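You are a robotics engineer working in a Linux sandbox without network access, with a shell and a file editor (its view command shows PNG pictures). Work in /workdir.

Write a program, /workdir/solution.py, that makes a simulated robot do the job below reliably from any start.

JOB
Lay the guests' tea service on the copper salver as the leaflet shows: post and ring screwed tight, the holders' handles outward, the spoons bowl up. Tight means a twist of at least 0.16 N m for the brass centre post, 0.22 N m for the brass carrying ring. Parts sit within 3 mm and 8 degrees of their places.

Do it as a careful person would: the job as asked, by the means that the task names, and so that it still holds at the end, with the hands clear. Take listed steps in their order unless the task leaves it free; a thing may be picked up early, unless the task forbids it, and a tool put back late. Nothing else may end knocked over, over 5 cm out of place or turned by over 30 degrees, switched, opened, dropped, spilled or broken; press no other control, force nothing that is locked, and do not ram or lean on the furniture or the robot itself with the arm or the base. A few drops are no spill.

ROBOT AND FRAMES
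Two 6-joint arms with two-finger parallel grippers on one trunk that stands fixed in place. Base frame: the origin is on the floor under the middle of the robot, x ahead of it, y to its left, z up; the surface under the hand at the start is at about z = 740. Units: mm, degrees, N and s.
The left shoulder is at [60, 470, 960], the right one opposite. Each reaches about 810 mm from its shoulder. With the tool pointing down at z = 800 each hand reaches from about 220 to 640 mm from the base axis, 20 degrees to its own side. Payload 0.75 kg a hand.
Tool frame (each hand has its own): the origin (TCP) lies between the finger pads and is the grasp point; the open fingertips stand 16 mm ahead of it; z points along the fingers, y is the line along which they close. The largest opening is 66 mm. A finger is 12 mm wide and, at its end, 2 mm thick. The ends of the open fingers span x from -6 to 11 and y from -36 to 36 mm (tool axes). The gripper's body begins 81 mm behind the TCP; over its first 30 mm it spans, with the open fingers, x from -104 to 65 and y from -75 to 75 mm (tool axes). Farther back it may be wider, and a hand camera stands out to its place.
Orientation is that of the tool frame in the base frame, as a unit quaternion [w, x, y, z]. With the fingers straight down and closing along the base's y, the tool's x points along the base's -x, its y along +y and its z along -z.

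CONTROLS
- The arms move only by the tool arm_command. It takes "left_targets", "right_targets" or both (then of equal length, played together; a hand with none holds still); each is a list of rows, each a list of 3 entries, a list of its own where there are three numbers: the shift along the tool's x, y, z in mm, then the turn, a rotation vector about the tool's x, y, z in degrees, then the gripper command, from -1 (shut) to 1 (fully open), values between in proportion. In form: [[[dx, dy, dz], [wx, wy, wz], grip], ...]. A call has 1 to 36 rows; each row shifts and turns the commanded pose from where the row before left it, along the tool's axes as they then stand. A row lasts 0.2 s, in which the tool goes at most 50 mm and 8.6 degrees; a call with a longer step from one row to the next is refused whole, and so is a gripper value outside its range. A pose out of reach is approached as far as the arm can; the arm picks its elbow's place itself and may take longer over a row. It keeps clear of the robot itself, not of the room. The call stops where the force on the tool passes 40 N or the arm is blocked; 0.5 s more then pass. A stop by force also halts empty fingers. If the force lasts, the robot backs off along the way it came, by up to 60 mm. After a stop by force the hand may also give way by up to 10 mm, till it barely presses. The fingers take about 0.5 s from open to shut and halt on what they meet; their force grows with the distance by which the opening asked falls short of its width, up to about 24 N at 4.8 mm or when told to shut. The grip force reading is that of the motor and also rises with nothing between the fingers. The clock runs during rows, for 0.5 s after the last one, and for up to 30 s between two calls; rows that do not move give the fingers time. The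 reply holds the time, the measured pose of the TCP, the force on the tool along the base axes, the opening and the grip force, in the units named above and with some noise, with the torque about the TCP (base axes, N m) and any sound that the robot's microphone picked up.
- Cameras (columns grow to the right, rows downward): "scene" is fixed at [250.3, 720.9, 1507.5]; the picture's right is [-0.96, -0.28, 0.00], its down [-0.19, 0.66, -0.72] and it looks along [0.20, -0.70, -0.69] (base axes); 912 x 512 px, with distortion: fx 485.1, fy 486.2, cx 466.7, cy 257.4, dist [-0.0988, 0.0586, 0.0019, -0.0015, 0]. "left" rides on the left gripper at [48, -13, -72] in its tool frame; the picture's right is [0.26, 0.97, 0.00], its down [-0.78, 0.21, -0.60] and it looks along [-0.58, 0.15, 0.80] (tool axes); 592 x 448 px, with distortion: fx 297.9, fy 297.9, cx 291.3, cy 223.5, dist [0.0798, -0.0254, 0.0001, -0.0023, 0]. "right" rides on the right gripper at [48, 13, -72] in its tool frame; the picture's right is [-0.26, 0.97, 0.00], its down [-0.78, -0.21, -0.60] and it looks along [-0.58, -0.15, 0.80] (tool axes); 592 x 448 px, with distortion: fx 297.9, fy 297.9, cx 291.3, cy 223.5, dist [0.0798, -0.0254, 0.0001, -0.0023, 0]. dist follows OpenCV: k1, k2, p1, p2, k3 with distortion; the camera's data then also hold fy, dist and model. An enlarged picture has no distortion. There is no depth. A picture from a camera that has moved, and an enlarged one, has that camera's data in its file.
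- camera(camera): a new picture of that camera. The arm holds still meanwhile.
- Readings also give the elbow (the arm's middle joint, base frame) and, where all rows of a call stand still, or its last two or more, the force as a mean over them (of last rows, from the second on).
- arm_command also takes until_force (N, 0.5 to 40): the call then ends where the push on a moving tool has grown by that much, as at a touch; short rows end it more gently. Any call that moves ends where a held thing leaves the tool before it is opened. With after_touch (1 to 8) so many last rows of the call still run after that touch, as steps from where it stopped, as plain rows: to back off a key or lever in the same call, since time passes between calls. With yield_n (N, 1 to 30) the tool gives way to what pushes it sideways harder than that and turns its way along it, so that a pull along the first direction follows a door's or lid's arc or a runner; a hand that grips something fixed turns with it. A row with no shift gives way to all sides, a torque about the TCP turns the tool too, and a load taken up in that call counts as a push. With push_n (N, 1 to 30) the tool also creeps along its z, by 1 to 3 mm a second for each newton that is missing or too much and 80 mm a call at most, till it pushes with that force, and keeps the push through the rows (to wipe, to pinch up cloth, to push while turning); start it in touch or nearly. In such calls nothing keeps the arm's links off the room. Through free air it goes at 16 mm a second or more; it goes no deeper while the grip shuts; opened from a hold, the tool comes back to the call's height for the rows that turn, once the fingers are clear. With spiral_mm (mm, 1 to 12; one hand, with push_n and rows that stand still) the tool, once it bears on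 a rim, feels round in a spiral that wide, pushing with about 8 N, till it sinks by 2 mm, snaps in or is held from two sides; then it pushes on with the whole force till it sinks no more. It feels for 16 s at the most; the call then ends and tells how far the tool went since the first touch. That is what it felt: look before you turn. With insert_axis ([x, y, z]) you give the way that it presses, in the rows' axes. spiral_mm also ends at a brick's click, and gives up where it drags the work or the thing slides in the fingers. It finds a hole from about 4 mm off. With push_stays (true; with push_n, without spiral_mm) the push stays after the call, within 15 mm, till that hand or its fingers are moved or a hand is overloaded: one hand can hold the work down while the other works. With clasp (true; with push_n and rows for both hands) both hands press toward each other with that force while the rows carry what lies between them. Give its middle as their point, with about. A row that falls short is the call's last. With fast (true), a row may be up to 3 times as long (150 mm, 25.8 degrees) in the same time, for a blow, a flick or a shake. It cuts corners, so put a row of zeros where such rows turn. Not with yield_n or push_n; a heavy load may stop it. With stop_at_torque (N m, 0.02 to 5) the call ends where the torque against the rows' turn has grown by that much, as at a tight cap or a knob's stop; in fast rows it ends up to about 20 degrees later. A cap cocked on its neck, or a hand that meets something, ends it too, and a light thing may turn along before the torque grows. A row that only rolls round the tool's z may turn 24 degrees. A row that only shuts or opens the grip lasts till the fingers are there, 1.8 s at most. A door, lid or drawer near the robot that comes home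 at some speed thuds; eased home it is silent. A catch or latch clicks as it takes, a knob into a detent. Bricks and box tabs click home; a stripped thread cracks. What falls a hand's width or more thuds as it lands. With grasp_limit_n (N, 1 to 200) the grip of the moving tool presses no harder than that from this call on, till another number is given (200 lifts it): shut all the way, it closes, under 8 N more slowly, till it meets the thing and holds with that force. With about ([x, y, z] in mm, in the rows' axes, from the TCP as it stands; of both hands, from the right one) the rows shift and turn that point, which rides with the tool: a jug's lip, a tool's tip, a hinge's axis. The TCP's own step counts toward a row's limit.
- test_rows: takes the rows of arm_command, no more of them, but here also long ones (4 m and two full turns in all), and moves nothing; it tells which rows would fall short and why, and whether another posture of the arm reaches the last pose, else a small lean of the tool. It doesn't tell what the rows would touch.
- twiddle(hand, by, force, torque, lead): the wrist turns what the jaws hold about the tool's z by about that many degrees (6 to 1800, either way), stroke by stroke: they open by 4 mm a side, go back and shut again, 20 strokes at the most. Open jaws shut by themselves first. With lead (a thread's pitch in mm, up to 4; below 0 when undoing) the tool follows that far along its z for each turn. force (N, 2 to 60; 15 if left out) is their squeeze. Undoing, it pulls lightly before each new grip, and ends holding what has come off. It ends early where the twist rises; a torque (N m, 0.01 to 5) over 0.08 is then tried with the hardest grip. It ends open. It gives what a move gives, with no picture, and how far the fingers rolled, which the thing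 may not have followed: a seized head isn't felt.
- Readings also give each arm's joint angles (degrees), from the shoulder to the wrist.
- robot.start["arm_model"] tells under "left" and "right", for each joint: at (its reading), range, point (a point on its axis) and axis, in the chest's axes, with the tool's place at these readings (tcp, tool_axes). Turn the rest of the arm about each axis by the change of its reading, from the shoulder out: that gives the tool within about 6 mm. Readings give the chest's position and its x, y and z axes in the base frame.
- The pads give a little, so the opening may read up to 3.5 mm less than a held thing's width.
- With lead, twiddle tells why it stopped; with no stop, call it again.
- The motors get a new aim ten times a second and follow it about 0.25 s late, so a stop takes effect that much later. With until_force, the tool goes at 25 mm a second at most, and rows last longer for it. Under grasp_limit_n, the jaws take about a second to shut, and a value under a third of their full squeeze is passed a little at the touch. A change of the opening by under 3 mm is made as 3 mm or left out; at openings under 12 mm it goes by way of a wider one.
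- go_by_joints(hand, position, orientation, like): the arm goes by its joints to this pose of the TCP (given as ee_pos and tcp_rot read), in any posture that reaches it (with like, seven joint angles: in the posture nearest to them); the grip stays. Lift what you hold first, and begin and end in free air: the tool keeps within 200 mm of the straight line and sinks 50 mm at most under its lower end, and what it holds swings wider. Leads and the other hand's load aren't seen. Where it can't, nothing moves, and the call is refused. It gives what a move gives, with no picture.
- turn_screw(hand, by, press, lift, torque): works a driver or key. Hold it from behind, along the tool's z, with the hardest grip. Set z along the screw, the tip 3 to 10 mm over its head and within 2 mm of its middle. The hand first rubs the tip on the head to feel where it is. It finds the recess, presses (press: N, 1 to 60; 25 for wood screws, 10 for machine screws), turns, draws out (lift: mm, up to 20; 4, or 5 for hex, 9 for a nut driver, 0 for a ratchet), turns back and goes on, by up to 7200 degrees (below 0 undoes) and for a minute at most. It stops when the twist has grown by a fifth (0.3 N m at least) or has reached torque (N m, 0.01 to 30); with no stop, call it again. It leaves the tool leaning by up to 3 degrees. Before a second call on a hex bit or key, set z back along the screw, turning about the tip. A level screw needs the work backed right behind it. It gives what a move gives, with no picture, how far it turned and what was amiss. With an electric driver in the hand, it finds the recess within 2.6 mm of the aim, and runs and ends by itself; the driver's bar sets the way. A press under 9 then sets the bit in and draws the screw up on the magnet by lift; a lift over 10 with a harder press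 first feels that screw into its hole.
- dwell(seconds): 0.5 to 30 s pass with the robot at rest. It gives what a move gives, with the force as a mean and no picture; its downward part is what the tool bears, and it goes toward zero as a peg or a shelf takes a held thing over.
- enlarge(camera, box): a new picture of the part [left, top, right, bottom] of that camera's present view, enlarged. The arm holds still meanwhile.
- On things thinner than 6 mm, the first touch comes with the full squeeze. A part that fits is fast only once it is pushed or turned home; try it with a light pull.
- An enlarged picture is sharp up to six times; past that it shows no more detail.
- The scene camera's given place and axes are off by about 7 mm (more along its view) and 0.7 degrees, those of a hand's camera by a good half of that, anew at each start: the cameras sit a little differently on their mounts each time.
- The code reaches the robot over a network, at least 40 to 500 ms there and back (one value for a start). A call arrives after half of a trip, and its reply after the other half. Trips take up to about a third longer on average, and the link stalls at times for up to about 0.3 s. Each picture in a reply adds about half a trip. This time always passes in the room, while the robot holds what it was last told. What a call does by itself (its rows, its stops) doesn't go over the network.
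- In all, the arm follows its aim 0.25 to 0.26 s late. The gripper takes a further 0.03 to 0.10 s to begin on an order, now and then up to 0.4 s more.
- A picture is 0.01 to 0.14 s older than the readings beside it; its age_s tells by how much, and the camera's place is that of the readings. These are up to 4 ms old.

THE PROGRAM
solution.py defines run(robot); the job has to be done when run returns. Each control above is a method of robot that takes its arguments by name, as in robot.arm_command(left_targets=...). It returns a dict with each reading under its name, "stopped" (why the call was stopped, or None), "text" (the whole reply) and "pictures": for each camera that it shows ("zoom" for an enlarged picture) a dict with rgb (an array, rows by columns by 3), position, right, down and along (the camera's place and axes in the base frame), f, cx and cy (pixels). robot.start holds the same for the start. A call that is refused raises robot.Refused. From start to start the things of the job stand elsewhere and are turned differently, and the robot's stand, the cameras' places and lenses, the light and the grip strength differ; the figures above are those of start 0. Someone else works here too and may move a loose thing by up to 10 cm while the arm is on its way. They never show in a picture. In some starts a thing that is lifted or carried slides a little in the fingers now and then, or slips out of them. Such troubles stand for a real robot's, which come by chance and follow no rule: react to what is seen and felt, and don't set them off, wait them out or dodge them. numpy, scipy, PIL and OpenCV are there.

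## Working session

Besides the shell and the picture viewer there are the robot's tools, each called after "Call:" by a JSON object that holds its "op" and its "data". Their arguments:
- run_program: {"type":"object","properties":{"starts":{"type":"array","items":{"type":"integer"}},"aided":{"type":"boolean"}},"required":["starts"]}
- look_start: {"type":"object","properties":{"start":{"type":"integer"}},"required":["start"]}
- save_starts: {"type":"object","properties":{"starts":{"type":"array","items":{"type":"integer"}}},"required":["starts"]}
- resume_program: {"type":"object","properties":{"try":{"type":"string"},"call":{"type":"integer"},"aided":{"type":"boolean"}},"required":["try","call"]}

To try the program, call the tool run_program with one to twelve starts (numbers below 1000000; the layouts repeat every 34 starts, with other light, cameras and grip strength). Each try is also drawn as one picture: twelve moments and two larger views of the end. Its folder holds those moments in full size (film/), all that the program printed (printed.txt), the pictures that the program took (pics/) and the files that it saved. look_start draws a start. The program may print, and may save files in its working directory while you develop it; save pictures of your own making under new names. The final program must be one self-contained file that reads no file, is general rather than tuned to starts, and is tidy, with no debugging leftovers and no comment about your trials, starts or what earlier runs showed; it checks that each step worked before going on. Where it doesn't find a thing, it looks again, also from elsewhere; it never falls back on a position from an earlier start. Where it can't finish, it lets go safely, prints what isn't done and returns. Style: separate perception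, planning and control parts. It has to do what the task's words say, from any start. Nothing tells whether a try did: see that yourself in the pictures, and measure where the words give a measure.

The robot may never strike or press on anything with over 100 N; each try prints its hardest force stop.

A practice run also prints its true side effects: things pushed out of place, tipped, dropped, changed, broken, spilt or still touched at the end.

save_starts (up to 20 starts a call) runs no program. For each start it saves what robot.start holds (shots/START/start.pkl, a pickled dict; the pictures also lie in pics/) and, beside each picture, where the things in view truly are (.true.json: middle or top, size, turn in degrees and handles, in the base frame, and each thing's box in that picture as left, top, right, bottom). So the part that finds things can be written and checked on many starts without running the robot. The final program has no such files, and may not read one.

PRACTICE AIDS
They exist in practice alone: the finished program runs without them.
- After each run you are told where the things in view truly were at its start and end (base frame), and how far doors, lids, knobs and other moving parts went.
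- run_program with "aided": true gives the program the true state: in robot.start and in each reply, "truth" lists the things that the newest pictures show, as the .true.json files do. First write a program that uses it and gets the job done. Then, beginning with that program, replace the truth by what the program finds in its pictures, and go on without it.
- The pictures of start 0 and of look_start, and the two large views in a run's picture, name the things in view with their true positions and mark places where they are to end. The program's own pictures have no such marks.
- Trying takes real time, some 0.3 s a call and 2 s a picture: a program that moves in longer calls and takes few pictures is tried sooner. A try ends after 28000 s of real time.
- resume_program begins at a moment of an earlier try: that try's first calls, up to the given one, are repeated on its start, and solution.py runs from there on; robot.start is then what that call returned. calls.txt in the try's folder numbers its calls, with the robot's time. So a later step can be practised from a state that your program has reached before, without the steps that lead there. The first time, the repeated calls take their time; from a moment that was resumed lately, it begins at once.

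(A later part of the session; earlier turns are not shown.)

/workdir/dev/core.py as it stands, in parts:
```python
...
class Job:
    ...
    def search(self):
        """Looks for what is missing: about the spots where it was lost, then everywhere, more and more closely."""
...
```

```bash
cd /workdir; cat src/e_control.py; grep -n "SPOON" src/b_models.py
```

```text
# ======================================================================================================================
# Control
# ======================================================================================================================

ROW_TIME, MOST_ROWS = 0.2, 36
ROW_SHIFT, ROW_TURN, ROW_ROLL = 47.0, 8.3 * DEG, 23 * DEG       # the most that is asked of one row
BRISK, STEADY, SLOW = 190.0, 70.0, 22.0     # speeds of the tool in mm/s; a turn counts by the arc at TURN_RADIUS
TURN_RADIUS = 300.0
TCP = np.zeros(3)
LIGHT_GRIP, FULL_GRIP = 6.0, 200.0          # limits to the fingers' force, in N


class Setback(Exception):
    """A step has not gone as planned."""


def strides(hand, way):
    """How far the tool shifts between each two postures of a way, and how far it or any joint turns."""
    tools = tool_pose(hand, way)
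    steps = to_step(inverse(tools[:-1]) @ tools[1:])
    return norm(steps[:, :3]), np.maximum(norm(steps[:, 3:]), np.abs(np.diff(way, axis=0)).max(1))


class Arm:
    """One arm, whose soft joints sag under their load and come to rest anywhere in a band about their aim.

    The aim therefore leads each joint by the edge of that band in its direction of travel. `reading` and `aim` are in
    the motors' terms, `joints` and `tool` in those of the room. `mass` is that of what the hand holds.
    """

    SAG = np.array([0, 0.15, 0.118, 0.65, 0.3, 0]) * DEG            # for each N m of load
    PLAY = np.array([0.15, 0.17, 0.33, 0.15, 0.18, 0.17]) * DEG     # half the band without a load
    DRAG = np.array([0, 0.085, 0, 0, 0, 0]) * DEG                   # what each N m of load adds to that
    STIR = 0.025 * DEG          # the least change of a joint that is asked for
    JERK = 0.35 * DEG           # the wrist's joints can't make smaller steps than this

    def __init__(self, robot, hand, calibration):
        self.robot, self.hand, self.calibration = robot, hand, calibration
        self.signs = np.where([True, False, False, True, False, True], -SIDE[hand], 1)
        self.aim, self.command, self.trim = None, None, np.eye(4)
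        self.opening, self.grip, self.mass = FULL_OPENING, FULL_GRIP, 0.0
        self.note(robot.start)

    def note(self, reply):
        """Takes the readings of a reply. The joint angles are coarse, so the tool's pose is used to refine them."""
        self.readings = {key[len(self.hand) + 1:]: value for key, value in reply.items() if key.startswith(self.hand)}
        self.gap, self.stopped = self.readings["finger_gap"], reply["stopped"]
        coarse = np.array(self.readings["joint angles"])[[0, 1, 3, 4, 5, 6]] * DEG * self.signs
        tool = tool_pose(self.hand, coarse)
        spin = Rotation.from_quat(np.roll(self.readings["tcp_rot"], -1)) * Rotation.from_matrix(tool[:3, :3]).inv()
        weights = 1 / np.r_[np.full(3, 0.12), np.full(3, 0.06 * DEG), np.full(6, 0.03 * DEG)]
        rates = np.vstack([jacobian(self.hand, coarse, tool[:3, 3]), np.eye(6)]) * weights[:, None]
        errors = np.r_[self.readings["ee_pos"] - tool[:3, 3], spin.as_rotvec(), np.zeros(6)] * weights
        self.reading = coarse + np.linalg.lstsq(rates, errors, rcond=None)[0]

    @property
    def empty(self):
        """Whether the fingers have shut on nothing."""
        return self.gap < 0.5

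    @property
    def joints(self):
        return self.reading + self.calibration.joint_errors(self.hand, self.reading)

    @property
    def tool(self):
        return self.trim @ tool_pose(self.hand, self.joints)

    def call(self, control, **arguments):
        try:
            return getattr(self.robot, control)(**arguments)
        except self.robot.Refused as refusal:
            self.aim = None
            raise Setback(f"the {self.hand} arm refused: {refusal}") from refusal

    def picture(self):
        picture = self.call("enlarge", camera=self.hand, box=[0, 0, 592, 448])["pictures"]["zoom"]
        return View(self.hand, picture, self.reading, self.gap)

    def agree_with(self, view):
        """Takes the view's word for where the tool is, as long as the arm stays near."""
        self.trim = view.tool @ inverse(tool_pose(self.hand, self.joints))

    def anchor(self):
        """Makes the aim known again, by an absolute move to where the arm stands."""
        aim = self.aim_for(self.reading)
        pose = tool_pose(self.hand, aim)
        self.note(self.call("go_by_joints", hand=self.hand, position=pose[:3, 3].tolist(), like=self.readings["joint angles"],
                            orientation=np.roll(Rotation.from_matrix(pose[:3, :3]).as_quat(), 1).tolist()))
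        self.aim, self.command = aim, pose

    def send(self, aims):
        """Commands the joint angles, in a row or more each. The robot takes rounded rows, so each makes up for the last."""
        if self.aim is None:
            self.anchor()
        aims = np.vstack([self.aim, aims])
        shifts, turns = strides(self.hand, aims)
        counts = np.maximum(shifts / ROW_SHIFT, turns / np.where(np.diff(aims, axis=0)[:, :5].any(1), ROW_TURN, ROW_ROLL))
        aims = np.vstack([np.linspace(one, other, int(count) + 2)[1:] for one, other, count in zip(aims, aims[1:], counts)])
        for first in range(0, len(aims), MOST_ROWS):
            part, rows = aims[first:first + MOST_ROWS], []
            for pose in tool_pose(self.hand, part):
                step = to_step(inverse(self.command) @ pose)
                rows.append([step[:3].round(1).tolist(), (step[3:] / DEG).round(2).tolist(),
                             float(2 * self.opening / FULL_OPENING - 1)])
                self.command = self.command @ to_pose(np.r_[rows[-1][0], np.multiply(rows[-1][1], DEG)])
            self.note(self.call("arm_command", grasp_limit_n=self.grip, **{f"{self.hand}_targets": rows}))
            self.aim = None if self.stopped else part[-1]
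            if self.stopped:
                raise Setback(f"the {self.hand} arm was stopped: {self.stopped}")

    def aim_for(self, reading, lead=0.0):
        """The aim at which the joints stand at the reading: in the middle of their bands, or so many half bands on."""
        torques = weight_torques(self.hand, reading)
        return reading - self.SAG * torques + lead * (self.PLAY + self.DRAG * np.abs(torques))

    def follow(self, way, speed, pressing=False, urge=1.0):
        """Moves along a way of joint angles, easing in and out; `urge` scales the lead of the aims.

        Unless it is pressing on something, the arm ends with its aims in the middle of their bands, where the joints
        don't creep.
        """
        way = np.vstack([self.joints, way])
        shifts, turns = strides(self.hand, way)
        lifting = np.interp(effort(self.hand, way[1:], self.mass), [EASY_EFFORT, MOST_EFFORT], [BRISK, 0.5 * SLOW])
        lifts = -np.diff(way[:, 1]) * lever_of(self.hand, way[1:])
        travel = np.r_[0, np.cumsum(np.max([shifts, TURN_RADIUS * turns, lifts * np.where(lifting < speed, speed / lifting, 0)], 0))]
        ramp = 3 if travel[-1] > 4 * speed * ROW_TIME else 1
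        count = int(travel[-1] / (speed * ROW_TIME)) + ramp
        pace = np.minimum(np.minimum(np.arange(count), np.arange(count)[::-1]) + 1, ramp)
        way = np.column_stack([np.interp(travel[-1] * np.cumsum(pace) / pace.sum(), travel, joint) for joint in way.T])
        reached, headings, aims = self.reading, np.zeros(6), []
        for goal in way - self.calibration.joint_errors(self.hand, way - self.joints + self.reading):
            moving = np.abs(goal - reached) > self.STIR
            headings, reached = np.where(moving, np.sign(goal - reached), headings), np.where(moving, goal, reached)
            aims.append(self.aim_for(reached, urge * headings))
        self.send(aims if pressing else aims + [aims[-1], self.aim_for(reached)])

    def way_along(self, tools, point=TCP, stiffness=JERK):
        """Joint angles that take a point of the tool along with the poses.

        A joint of the wrist that would move less than `stiffness` stays, and the arm makes up for it.
        """
        tools = inverse(self.trim) @ tools
        way = np.unwrap(np.vstack([self.joints, joints_for(self.hand, within_reach(self.hand, tools, point)[0])]), axis=0)[1:]
        if not np.isfinite(way).all():
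            raise Setback(f"the {self.hand} arm can't reach")
        still = 3 + np.flatnonzero(np.abs(way - self.joints).max(0)[3:] < stiffness)
        way[:, still] = self.joints[still]
        for joints, goal in zip(way, carry(tools, point)):
            for _ in range(2):
                at = carry(tool_pose(self.hand, joints), point)
                joints[:3] += np.linalg.solve(jacobian(self.hand, joints, at)[:3, :3], goal - at)
        return way

    def slide(self, tool, speed=STEADY, point=TCP, stiffness=JERK, pressing=False):
        """Moves straight to a pose of the tool."""
        count = int(norm(tool[:3, 3] - self.tool[:3, 3]) / 4) + 3
        self.follow(self.way_along(between(self.tool, tool, count)[1:], point, stiffness), speed, pressing)

    def shortfall(self, tool, point, outward_tolerance):
        """The changes of waist, shoulder and elbow that bring a point of the tool to its place, and what each is worth.

        Their worths are the shifts sideways, in height and outward; the elbow stays if its own is within the tolerance.
        """
        change = (self.way_along(tool[None], point, np.inf)[0] - self.joints)[:3]
        waist, shoulder, elbow = jacobian(self.hand, self.joints, carry(self.tool, point))[:3, :3].T
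        levers = norm(np.array([waist, shoulder, elbow - shoulder * elbow[2] / shoulder[2]]))
        if abs(change[2]) * levers[2] < outward_tolerance:
            change[1:] = change[1] + change[2] * elbow[2] / shoulder[2], 0
        return change, np.abs(change) * levers

    def settle(self, tool, point=TCP, tolerances=(0.7, 1.2, 0.7)):
        """Brings a point of the tool to its place, to within the tolerances sideways, in height and outward.

        For the last bit the shoulder moves on its own, as it shakes the other joints loose.
        """
        urge, asked = np.ones(6), np.zeros(6)
        for _ in range(8):
            change, worths = self.shortfall(tool, point, tolerances[2])
            due = worths > tolerances
            if not due.any():
                return
            half_band = self.aim_for(self.reading, 1) - self.aim_for(self.reading)
            urge[:3] += np.clip(0.5 * change * np.sign(asked[:3]) / half_band[:3], -0.2, 0.2)
            asked[:3] = change * ([0, 1, 0] if due[1] and abs(change[2]) < 0.6 * DEG else due)
            self.follow(self.joints + asked, SLOW, urge=urge)

    def dip(self, tool, point, beyond):
        """Lowers a point of the tool onto its place, and `beyond` it, by the shoulder alone, which is the truest way."""
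        self.settle(tool, point, (0.35, np.inf, 0.4))
        goal = self.joints
        goal[1] += self.shortfall(tool, point, np.inf)[0][1] + beyond / lever_of(self.hand, goal)
        self.follow(goal, SLOW, pressing=True)

    def twist(self, posture, angle, force):
        """Rolls the hand on, while the arm keeps a posture and presses down with about that force. Returns the torque."""
        aim = self.aim_for(posture, np.eye(6)[1])
        aim[1] += self.SAG[1] * force * lever_of(self.hand, posture) / 1000
        aim[5] = self.aim[5] + angle
        self.send([aim])
        return self.readings["torque"][2]

    def roll(self, angle):
        """Rolls the free hand about its own axis."""
        self.send(self.aim_for(self.reading) + np.outer([0, angle], np.eye(6)[5]))

    def relax(self):
        """Stops pressing on whatever the hand touches."""
        self.send([self.aim_for(self.reading)])

    def set_opening(self, opening, mass=0.0, grip=FULL_GRIP):
        """Opens or shuts the fingers; `mass` is that of what they then hold."""
        self.opening, self.grip, self.mass = opening, grip, mass
        self.send([self.aim_for(self.reading) if self.aim is None else self.aim])
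334:SPOON_SPIN = 0.0        # the leaflet turns the hollow of each bowl along a radius of the salver
336:GLASS, LID, SPOON = make_glass(), make_lid(), make_spoon()
339:          LID: SEATS @ shift(z=93.2), SPOON: TUBES}
```

```bash
cd /workdir/dev; cat show.py; cat rp.py; ls ../runs/038_start62/look_10[0-5]*.png | xargs -n1 basename | tr '\n' ' '; sed -n '/^def make_spoon/,/^def /p' ../src/b_models.py; sed -n '/^class Site/,/^def /p' ../src/b_models.py | head -70
```

```text
from rp import *
r=sys.argv[1]; ims=[]; k=float(os.environ.get('K',1.3))
for n in sys.argv[2:]:
    w,v,held=look(r,int(n)); items=world_items(w)
    if held:
        ih=fit_held(w,[v],*held); items.append((held[0].shape,v.tool@(held[1] if ih is None else ih),(0,0,255) if ih is None else (0,255,255)))
    im=overlay(v,v.rgb,[] if os.environ.get('RAW') else items,k); cv2.putText(im,n,(5,25),0,.9,(0,0,255),2); ims.append(im)
montage(ims,'/workdir/v/m.png',int(os.environ.get('C',2)))
# replay helpers: from rp import *
import sys,os,glob
exec(open('/workdir/dev/core.py').read()); exec(open('/workdir/dev/harness.py').read())
sys.path.insert(0,'/workdir'); from montage import montage
def rundir(r):
    if isinstance(r,str) and '_' in r: return '/workdir/runs/'+r
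    return glob.glob(f'/workdir/runs/{int(r):03d}_*')[0]
def look(r,n,locate=True):
    d=rundir(r); cal,things,held,hand,joints,opening,f,c,*bs=load(f'{d}/look_{n}.pkl')
    rgb=cv2.imread(f'{d}/look_{n}.png')[...,::-1]; v=View(hand,dict(rgb=rgb,f=f,cx=c[0],cy=c[1]),joints,opening); v.rgb=rgb; v.call=n; v.beside=bs[0] if bs else None
    w=World(); w.calibration,w.things=cal,things
    if locate: v.ok=w.locate(v,held)
    return w,v,held
def looks(r): return sorted(int(f.split('_')[-1][:-4]) for f in glob.glob(rundir(r)+'/look_*.pkl'))
def crop(im,v,p,half,k):
    u=(v.project(carry(inverse(v.camera),p))*k).astype(int); x0=int(np.clip(u[0]-half,0,max(0,im.shape[1]-2*half))); y0=int(np.clip(u[1]-half,0,max(0,im.shape[0]-2*half))); return im[y0:y0+2*half,x0:x0+2*half]
def survey(r,lo,hi):
    vs=[]
    for n in looks(r):
        if lo<=n<=hi:
            w,v,held=look(r,n); vs.append((v,w.calibration.mat()))
    for v,m in vs: v.camera=w.calibration.mat()@inverse(m)@v.camera
    w.views=[v for v,m in vs]; return w
look_1010.png look_1016.png look_1017.png look_1023.png look_1024.png look_1026.png look_1027.png look_1043.png look_1044.png look_1049.png look_105.png look_1050.png look_1054.png look_1056.png look_1059.png def make_spoon():
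    angle = np.linspace(0, np.pi / 2, 6)
    back = np.column_stack([9.3 * np.sin(angle), -4.6 * np.cos(angle)])
    bowl = Piece(np.vstack([back, back[::-1] * [0.93, 0.85]]),
                 shift(0, 2.6, 89.6) @ turn(X, -np.pi / 2) @ np.diag([1, 1.645, 1, 1]), crease=50 * DEG)
    stem = [(4.07, 0), (3.8, 45), (2.0, 73.6)]
    lines = [line((sx * r0, sy * 1.1, z0), (sx * r1, sy * 1.1, z1), ((sx, 0, 0), (0, sy, 0)), False)
             for (r0, z0), (r1, z1) in zip(stem, stem[1:]) for sx in (1, -1) for sy in (1, -1)]
    lines += [line((-3.6, sy * 1.1, 0), (3.6, sy * 1.1, 0), (-UP, (0, sy, 0)), False) for sy in (1, -1)]
    angle = np.linspace(-np.pi / 2, np.pi / 2, 11)
    bulk = [Piece(np.column_stack([9.3 * np.cos(angle), 89.6 + 15.3 * np.sin(angle)]), np.diag([1, 0.25, 1, 1])),
            Piece(stem, np.diag([1, 0.3, 1, 1]))]
    sites = [Site((0, 0, 90), 4.8, FLAT, 10, spare=27), Site((0, 0, 92), 4.8, FLAT, 5, 1.0, spare=27),
             *(Site((0, 0, 55), 7.2, (0, np.pi), 0.8, 6.0, aside=aside, spare=20) for aside in (-0.8, 7.7))]
    return Kind("spoon", 4, [bowl], sites, (0, 90), np.pi, lines, bulk, 0.02)


FLAT = (np.pi / 2, -np.pi / 2)      # the headings that pinch a thing in the x-z plane by its faces
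STANDS = shift(144.6, -135.0 - 42.0 * np.arange(4))
SEATS = turn(Z, circle(4)) @ shift(80, 0, SALVER_FLOOR)
TUBES = turn(Z, circle(4) + np.pi / 4) @ shift(94, 0, SALVER_FLOOR) @ turn(Z, np.pi / 2)
MAT, SALVER = make_mat(), make_salver()
MAT_SKIN, SALVER_SKIN = (np.vstack([piece.skin(4.5) for piece in shape.pieces]) for shape in (MAT, SALVER))
SALVER_SKIN = SALVER_SKIN[SALVER_SKIN[:, 2] > SALVER_FLOOR + 1]
SPOON_SPIN = 0.0        # the leaflet turns the hollow of each bowl along a radius of the salver
POST, DISH, RING, HOLDER = make_post(), make_dish(), make_ring(), make_holder()
GLASS, LID, SPOON = make_glass(), make_lid(), make_spoon()
# The leaflet: where the things of each kind go in the salver's frame, in the order of its steps.
LAYOUT = {POST: shift(z=[12]), DISH: shift(z=[92]), RING: shift(z=[126]), HOLDER: SEATS, GLASS: SEATS @ shift(z=13),
          LID: SEATS @ shift(z=93.2), SPOON: TUBES}
KINDS = tuple(LAYOUT)
TIGHT = {POST: 0.16, RING: 0.22}        # N m
THREAD_DEPTH = 5.0                      # from where a thread takes hold to where it is home
GLASS_BAND = carry(turn(Z, circle(40)), [28.0, 0, 83.8])
HANDLE_SPINS = wrap(circle(240))
HANDLES, HOLDER_CUP = make_handles(HANDLE_SPINS), Shape(HOLDER.shape.pieces[:1])
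class Site:
    """A place to pinch a thing: the point between the pads, the width, and the ways that the fingers may close.

    `headings` are the directions of the closing line about the thing's axis. `depth` tells how far the fingertips pass
    the point, and `aside` where it lies along the tool's x. `hold` is the cost of an insecure grip, and `swivel` that of
    each radian the tool leans. The grip may come out wider by `slack`, as on a curved wall, and the open fingers have
    `spare` more room than the width.
    """

    def __init__(self, point, width, headings=(0.0,), depth=11.0, hold=0.0, swivel=0.5, aside=3.0, slack=0.0, spare=16.0):
        self.point, self.width, self.headings, self.depth = np.array(point, float), width, headings, depth
        self.hold, self.swivel, self.aside, self.slack = hold, swivel, aside, slack
        self.opening = min(width + spare, FULL_OPENING)


class Kind:
    """A kind of part. `rests` are its leans when it lies loose, and `period` the turn that maps it onto itself.

    From a lean of `rights_from` it still comes upright by itself.
    """

    def __init__(self, name, count, pieces, sites, rests, period=0.0, lines=(), bulk=None, mass=0.08, rights_from=0):
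        self.name, self.count, self.sites, self.rests, self.period, self.mass = name, count, sites, rests, period, mass
        self.rights_from = rights_from
        self.shape = Shape(pieces, lines)
        self.skin, self.fine_skin = (np.vstack([piece.skin(step) for piece in bulk or pieces]) for step in (4.5, 1.8))
        hull = ConvexHull(self.skin)
        self.hull, self.faces = self.skin[hull.vertices], hull.equations[::4]
        self.height = self.skin[:, 2].max()
        self.templates = {}


def make_mat():
```

```bash
cd /workdir/dev; K=1.4 python3 show.py 038_start62 1026 1027 1043 1044 1049 1050
```

```text
(no output)
```

View /workdir/v/m.png

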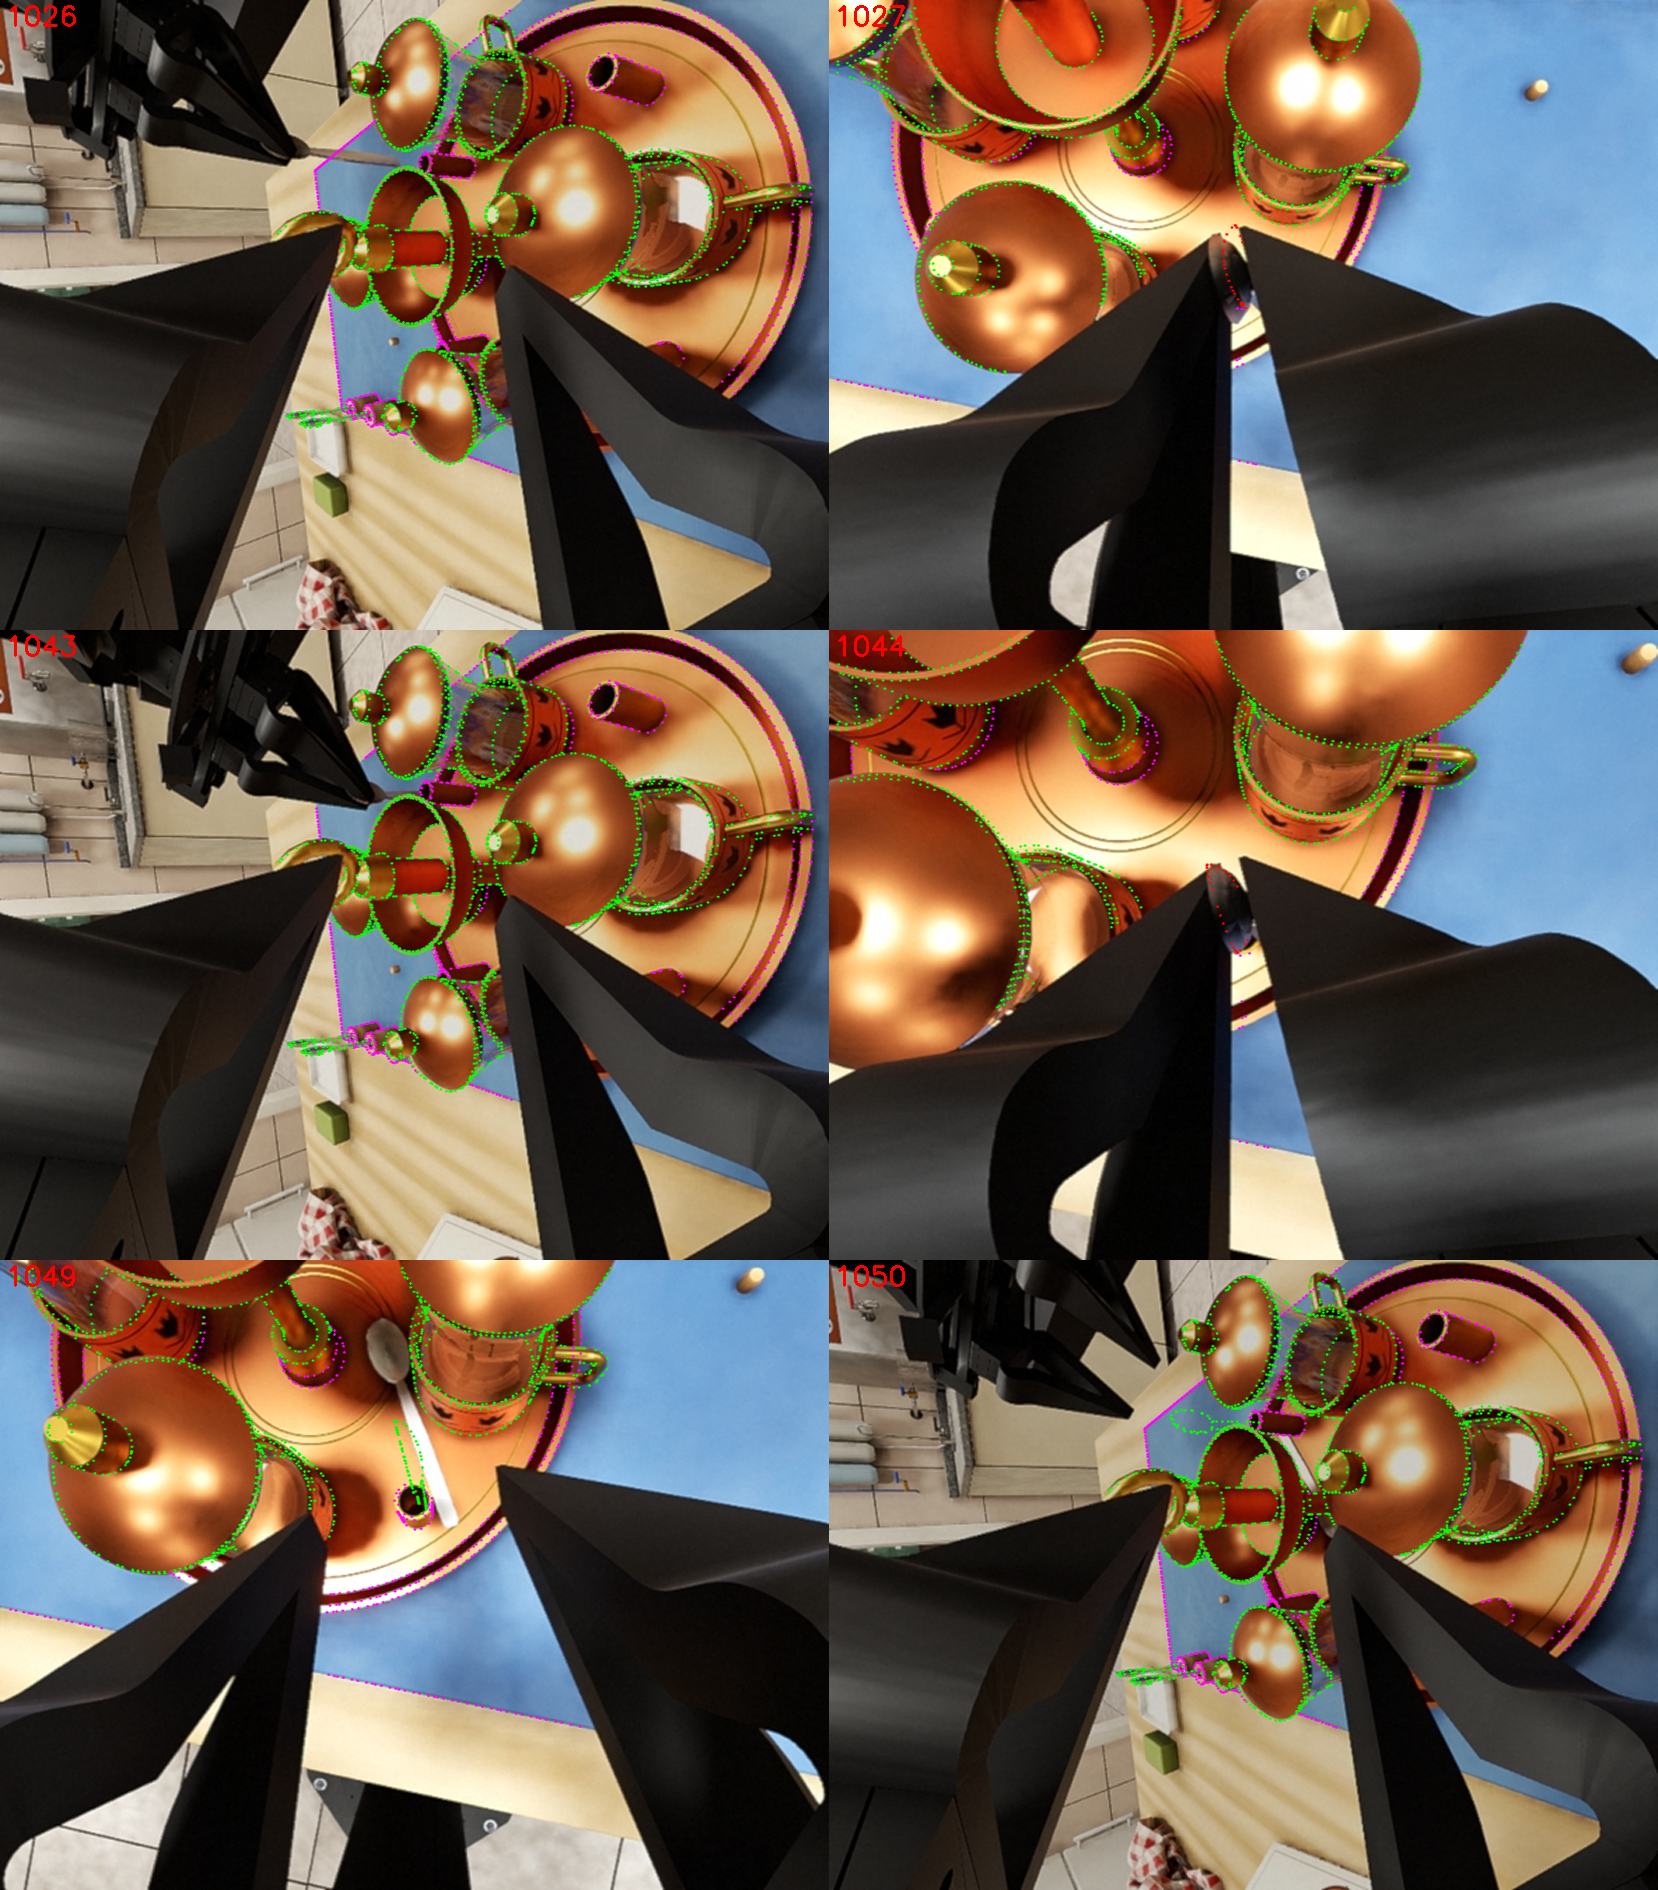

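```bash
cd /workdir/dev; ls ../runs/038_start59/look_9[4-9]*.png ../runs/038_start59/look_100*.png | xargs -n1 basename | tr '\n' ' '; K=1.3 python3 show.py 038_start59 951 975 978 981 1000 1003 2>&1 | tail -1
```

```text
look_100.png look_1000.png look_1004.png look_1006.png look_94.png look_941.png look_943.png look_945.png look_948.png look_951.png look_97.png look_975.png look_978.png look_981.png FileNotFoundError: [Errno 2] No such file or directory: '/workdir/runs/038_start59/look_1003.pkl'
```

```bash
cd /workdir; for r in runs/03[468]_*; do b=$(basename $r); echo "== $b: $(grep -c 'FILL spoon' $r/out.txt) fills, $(grep -c DRAWN $r/out.txt) drawn"; awk '/FILL spoon/{f=1} f' $r/out.txt | grep -E "SETBACK|beside True|LOWER short ([3-9]|[1-9][0-9])" | sed -e 's/stopped in row.*hand): //; s/; the commanded.*//' | cut -c1-110 | grep -v "no way to move" ; done
```

```text
== 034_start46: 6 fills, 6 drawn
== 034_start47: 0 fills, 0 drawn
== 034_start48: 6 fills, 6 drawn
== 034_start49: 10 fills, 6 drawn
[987 1830s 173c] SETBACK the fingers didn't close on the spoon
[1042 1959s 190c] SETBACK there is no grip on the spoon
[1046 1972s 192c] SETBACK there is no grip on the spoon
[1061 2006s 195c] SETBACK the spoon doesn't come up
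== 034_start50: 4 fills, 4 drawn
[815 1307s 127c]   LOWER short 40.4
[824 1318s 130c]   LOWER short 38.9
[886 1424s 142c]   LOWER short 8.0
[906 1448s 144c]   LOWER short 7.7
[925 1471s 146c]   LOWER short 7.0
[944 1495s 149c] SETBACK the right arm was stopped: the held thing left the tool
[987 1587s 159c]   LOWER short 3.1
== 034_start51: 0 fills, 0 drawn
== 036_start52: 5 fills, 4 drawn
[928 1623s 168c] SETBACK the right arm was stopped: the held thing left the tool
== 036_start53: 4 fills, 4 drawn
== 036_start54: 5 fills, 4 drawn
[951 1692s 246c]   LOWER short 39.7
[984 1762s 269c] SETBACK the spoon isn't where it was
[1101 2036s 356c] SETBACK there is no holder to be had
[1101 2036s 357c] SETBACK there is no holder to be had
[1101 2036s 357c] SETBACK there is no holder to be had
[1101 2036s 357c] SETBACK there is no holder to be had
[1101 2036s 357c] SETBACK there is no holder to be had
[1101 2036s 357c] SETBACK there is no holder to be had
[1101 2036s 358c] SETBACK there is no holder to be had
[1101 2036s 358c] SETBACK there is no holder to be had
[1101 2036s 358c] SETBACK there is no holder to be had
== 036_start55: 7 fills, 5 drawn
[1213 2254s 517c] SETBACK the spoon isn't where it was
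[1230 2289s 523c] SETBACK the spoon doesn't come up
== 036_start56: 4 fills, 4 drawn
[1108 2026s 313c] SETBACK the holder isn't where it was
[1221 2425s 513c] SETBACK the holder isn't where it was
[1250 2539s 614c] SETBACK the holder isn't where it was
[1276 2641s 722c] SETBACK the salver isn't where it was
[1282 2688s 813c] SETBACK the holder isn't where it was
[1303 2770s 910c] SETBACK the left arm was stopped: the force on the tool passed its limit at 54 N (the readin
[1307 2809s 998c] SETBACK the holder isn't where it was
[1330 2901s 1105c] SETBACK the left arm was stopped: the force on the tool passed its limit at 50 N (the readi
[1334 2939s 1194c] SETBACK the holder isn't where it was
== 036_start57: 5 fills, 5 drawn
[961 1870s 181c]   LOWER short 37.7
== 038_start58: 0 fills, 0 drawn
== 038_start59: 18 fills, 4 drawn
[936 1599s 237c] SETBACK the left arm was stopped: the held thing left the tool
[969 1666s 247c] SETBACK the spoon doesn't come up
[994 1703s 252c] SETBACK the fingers didn't close on the spoon
[1000 1717s 254c] SETBACK the spoon isn't where it was
== 038_start60: 9 fills, 5 drawn
[826 1439s 140c] SETBACK the left arm was stopped: the held thing left the tool
[842 1467s 143c] SETBACK the fingers didn't close on the spoon
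[856 1495s 147c] SETBACK the hand doesn't come to rest before the spoon
[877 1540s 151c] SETBACK the fingers didn't close on the spoon
[923 1640s 167c]   LOWER beside True [-0.18 -8.02]
== 038_start61: 5 fills, 5 drawn
[1054 2199s 318c]   LOWER short 38.7
== 038_start62: 13 fills, 2 drawn
[924 1523s 150c] SETBACK the spoon doesn't come up
[943 1558s 153c] SETBACK the spoon doesn't come up
[1050 1767s 190c] SETBACK the spoon isn't where it was
== 038_start63: 6 fills, 3 drawn
[835 1452s 130c] SETBACK the spoon doesn't come up
[857 1489s 133c] SETBACK the fingers didn't close on the spoon
[922 1617s 145c] SETBACK the spoon doesn't come up
```

```bash
cd /workdir/dev; K=1.3 python3 show.py 038_start59 951 975 978 981 1000 1004 2>&1 | tail -1
```

```text
(no output)
```

View /workdir/v/m.png

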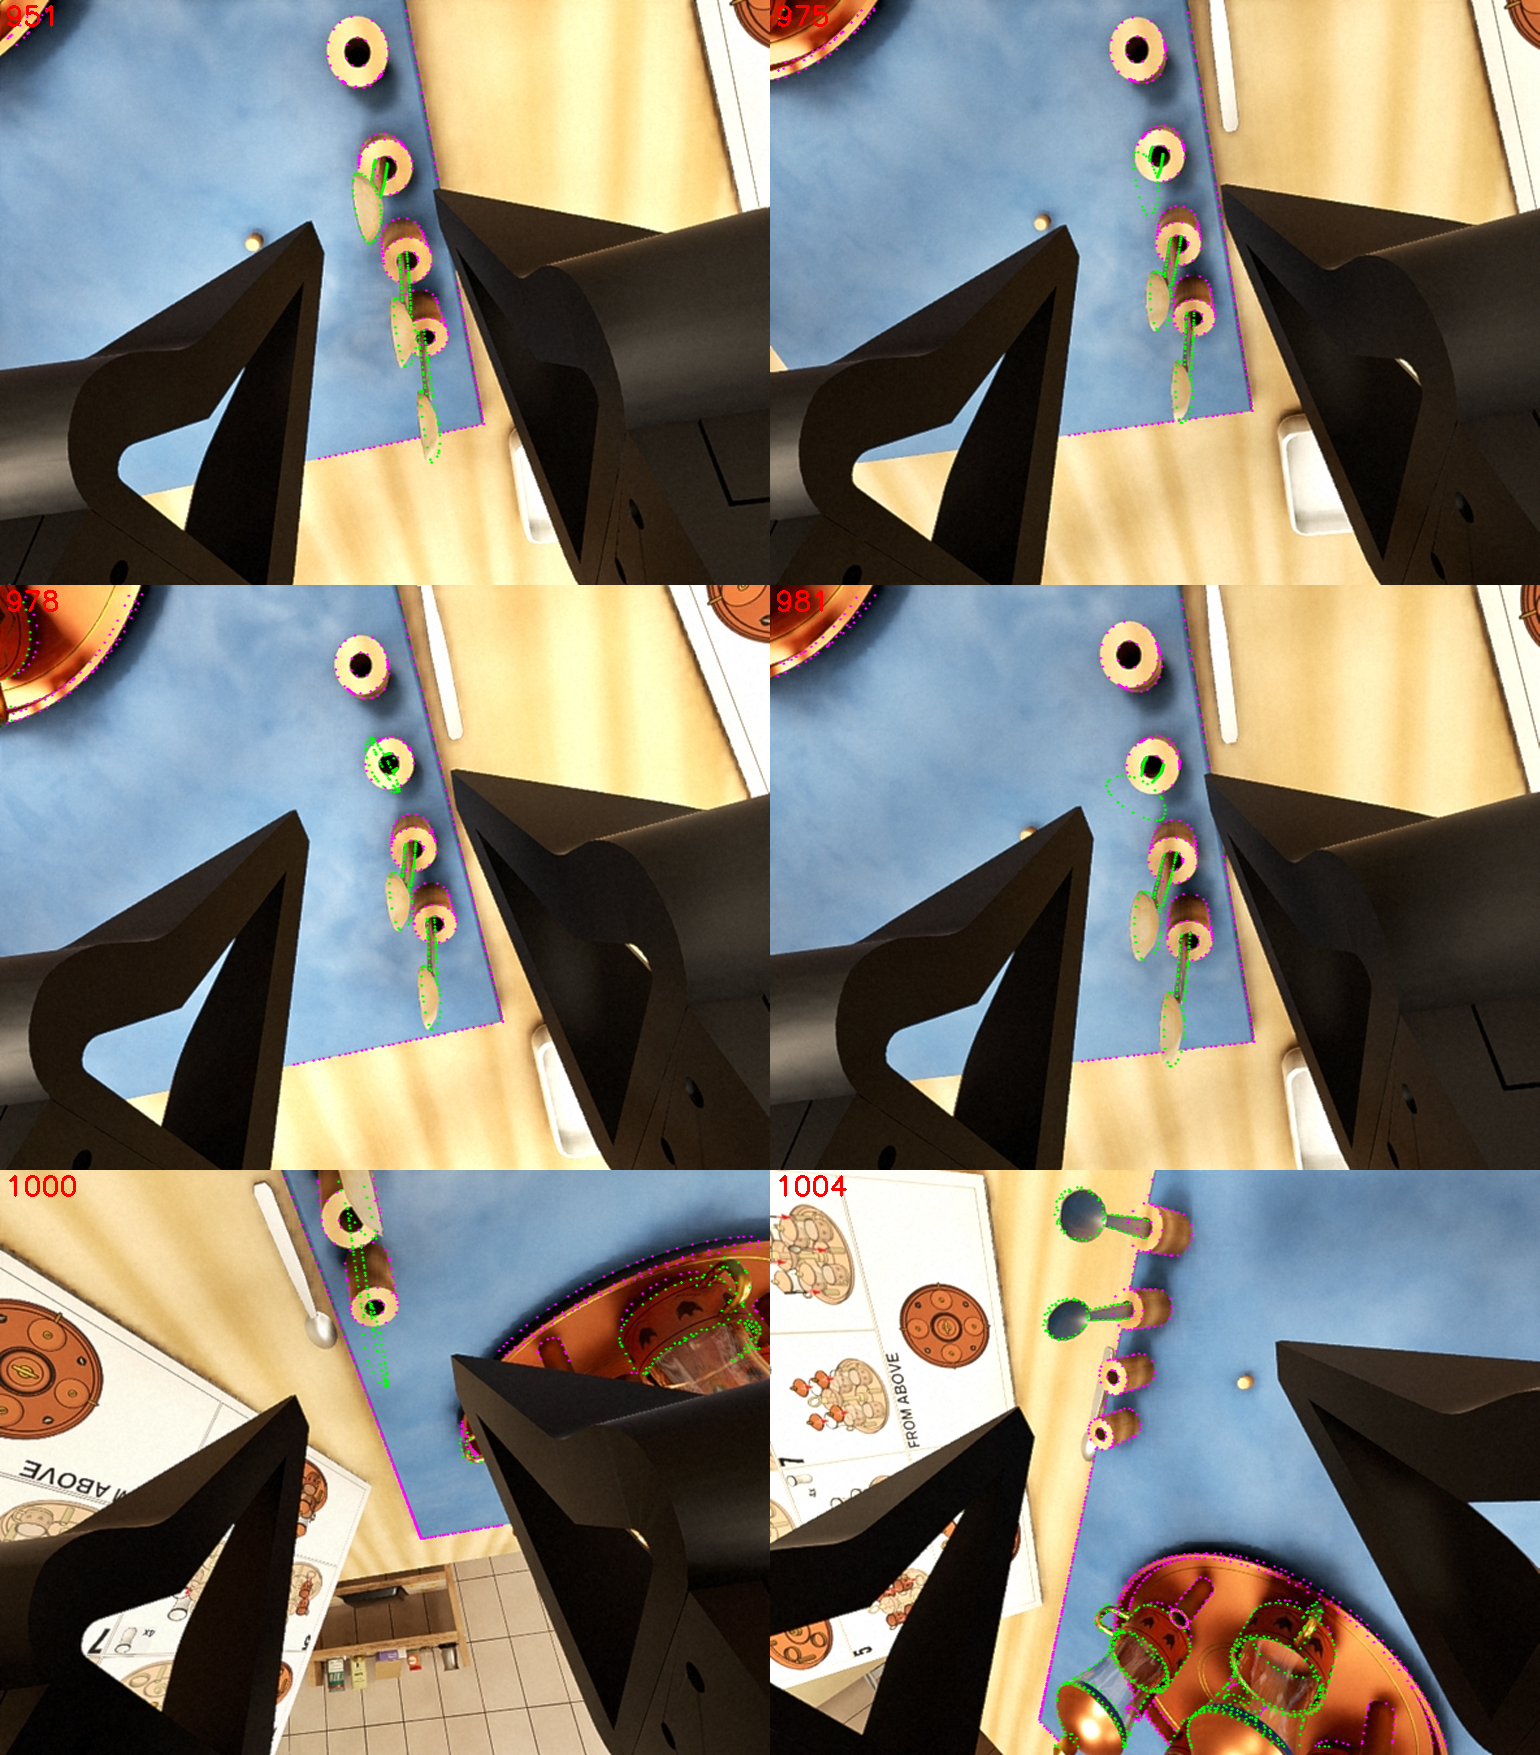

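```bash
cd /workdir; cat > dev/t80.py <<'E'
import re,glob,sys
import numpy as np
for d in sorted(glob.glob('/workdir/runs/03[468]_*')):
    L=open(d+'/out.txt').read().split('\n'); last=None; seen=None
    for i,l in enumerate(L):
        m=re.match(r'\[(\d+) .*held spoon (.*)',l)
        if m:
            f=re.search(r'foot \[([^\]]*)\]',l); c=re.search(r'sup (\S+) pre (\S+) \[([^\]]*)\]',l)
            if f: foot=np.array(f.group(1).split(),float)
            last=(m.group(1),'NS' if not f else 'ok',c.group(1),c.group(2),c.group(3))
            if lowered: out+=f' | after {last[1]} {last[4]} '+(str(re.search(r'dfoot \[([^\]]*)\]',l).group(1).split()) if f else '')
        if 'FILL' in l: lowered=False; sp='spoon' in l
        if 'LOWER short' in l and sp and last:
            if lowered: print(out)
            out=f"{d[-11:]} {last[0]:>4} {last[1]} th {np.degrees(np.arctan2(foot[0],foot[2])):4.0f} y {foot[1]:5.1f} s{last[2]} p{last[3]} [{last[4]}] short {l.split()[-1]}"; lowered=True
            if float(l.split()[-1])>3: print(out); lowered=False
        if 'LOWER beside' in l and lowered: out+=' '+l.split('beside')[1]
        if lowered and ('PLACE spoon' in l or 'SETBACK' in l or 'release' in l): print(re.sub(r'\s+',' ',out).replace("'",''), 'SB' if 'SETBACK' in l else ''); lowered=False
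E
python3 dev/t80.py | cut -c1-170
```

```text
Traceback (most recent call last):
  File "/workdir/dev/t80.py", line 18, in <module>
    if lowered and ('PLACE spoon' in l or 'SETBACK' in l or 'release' in l): print(re.sub(r'\s+',' ',out).replace("'",''), 'SB' if 'SETBACK' in l else ''); lowered=False
       ^^^^^^^
NameError: name 'lowered' is not defined
```

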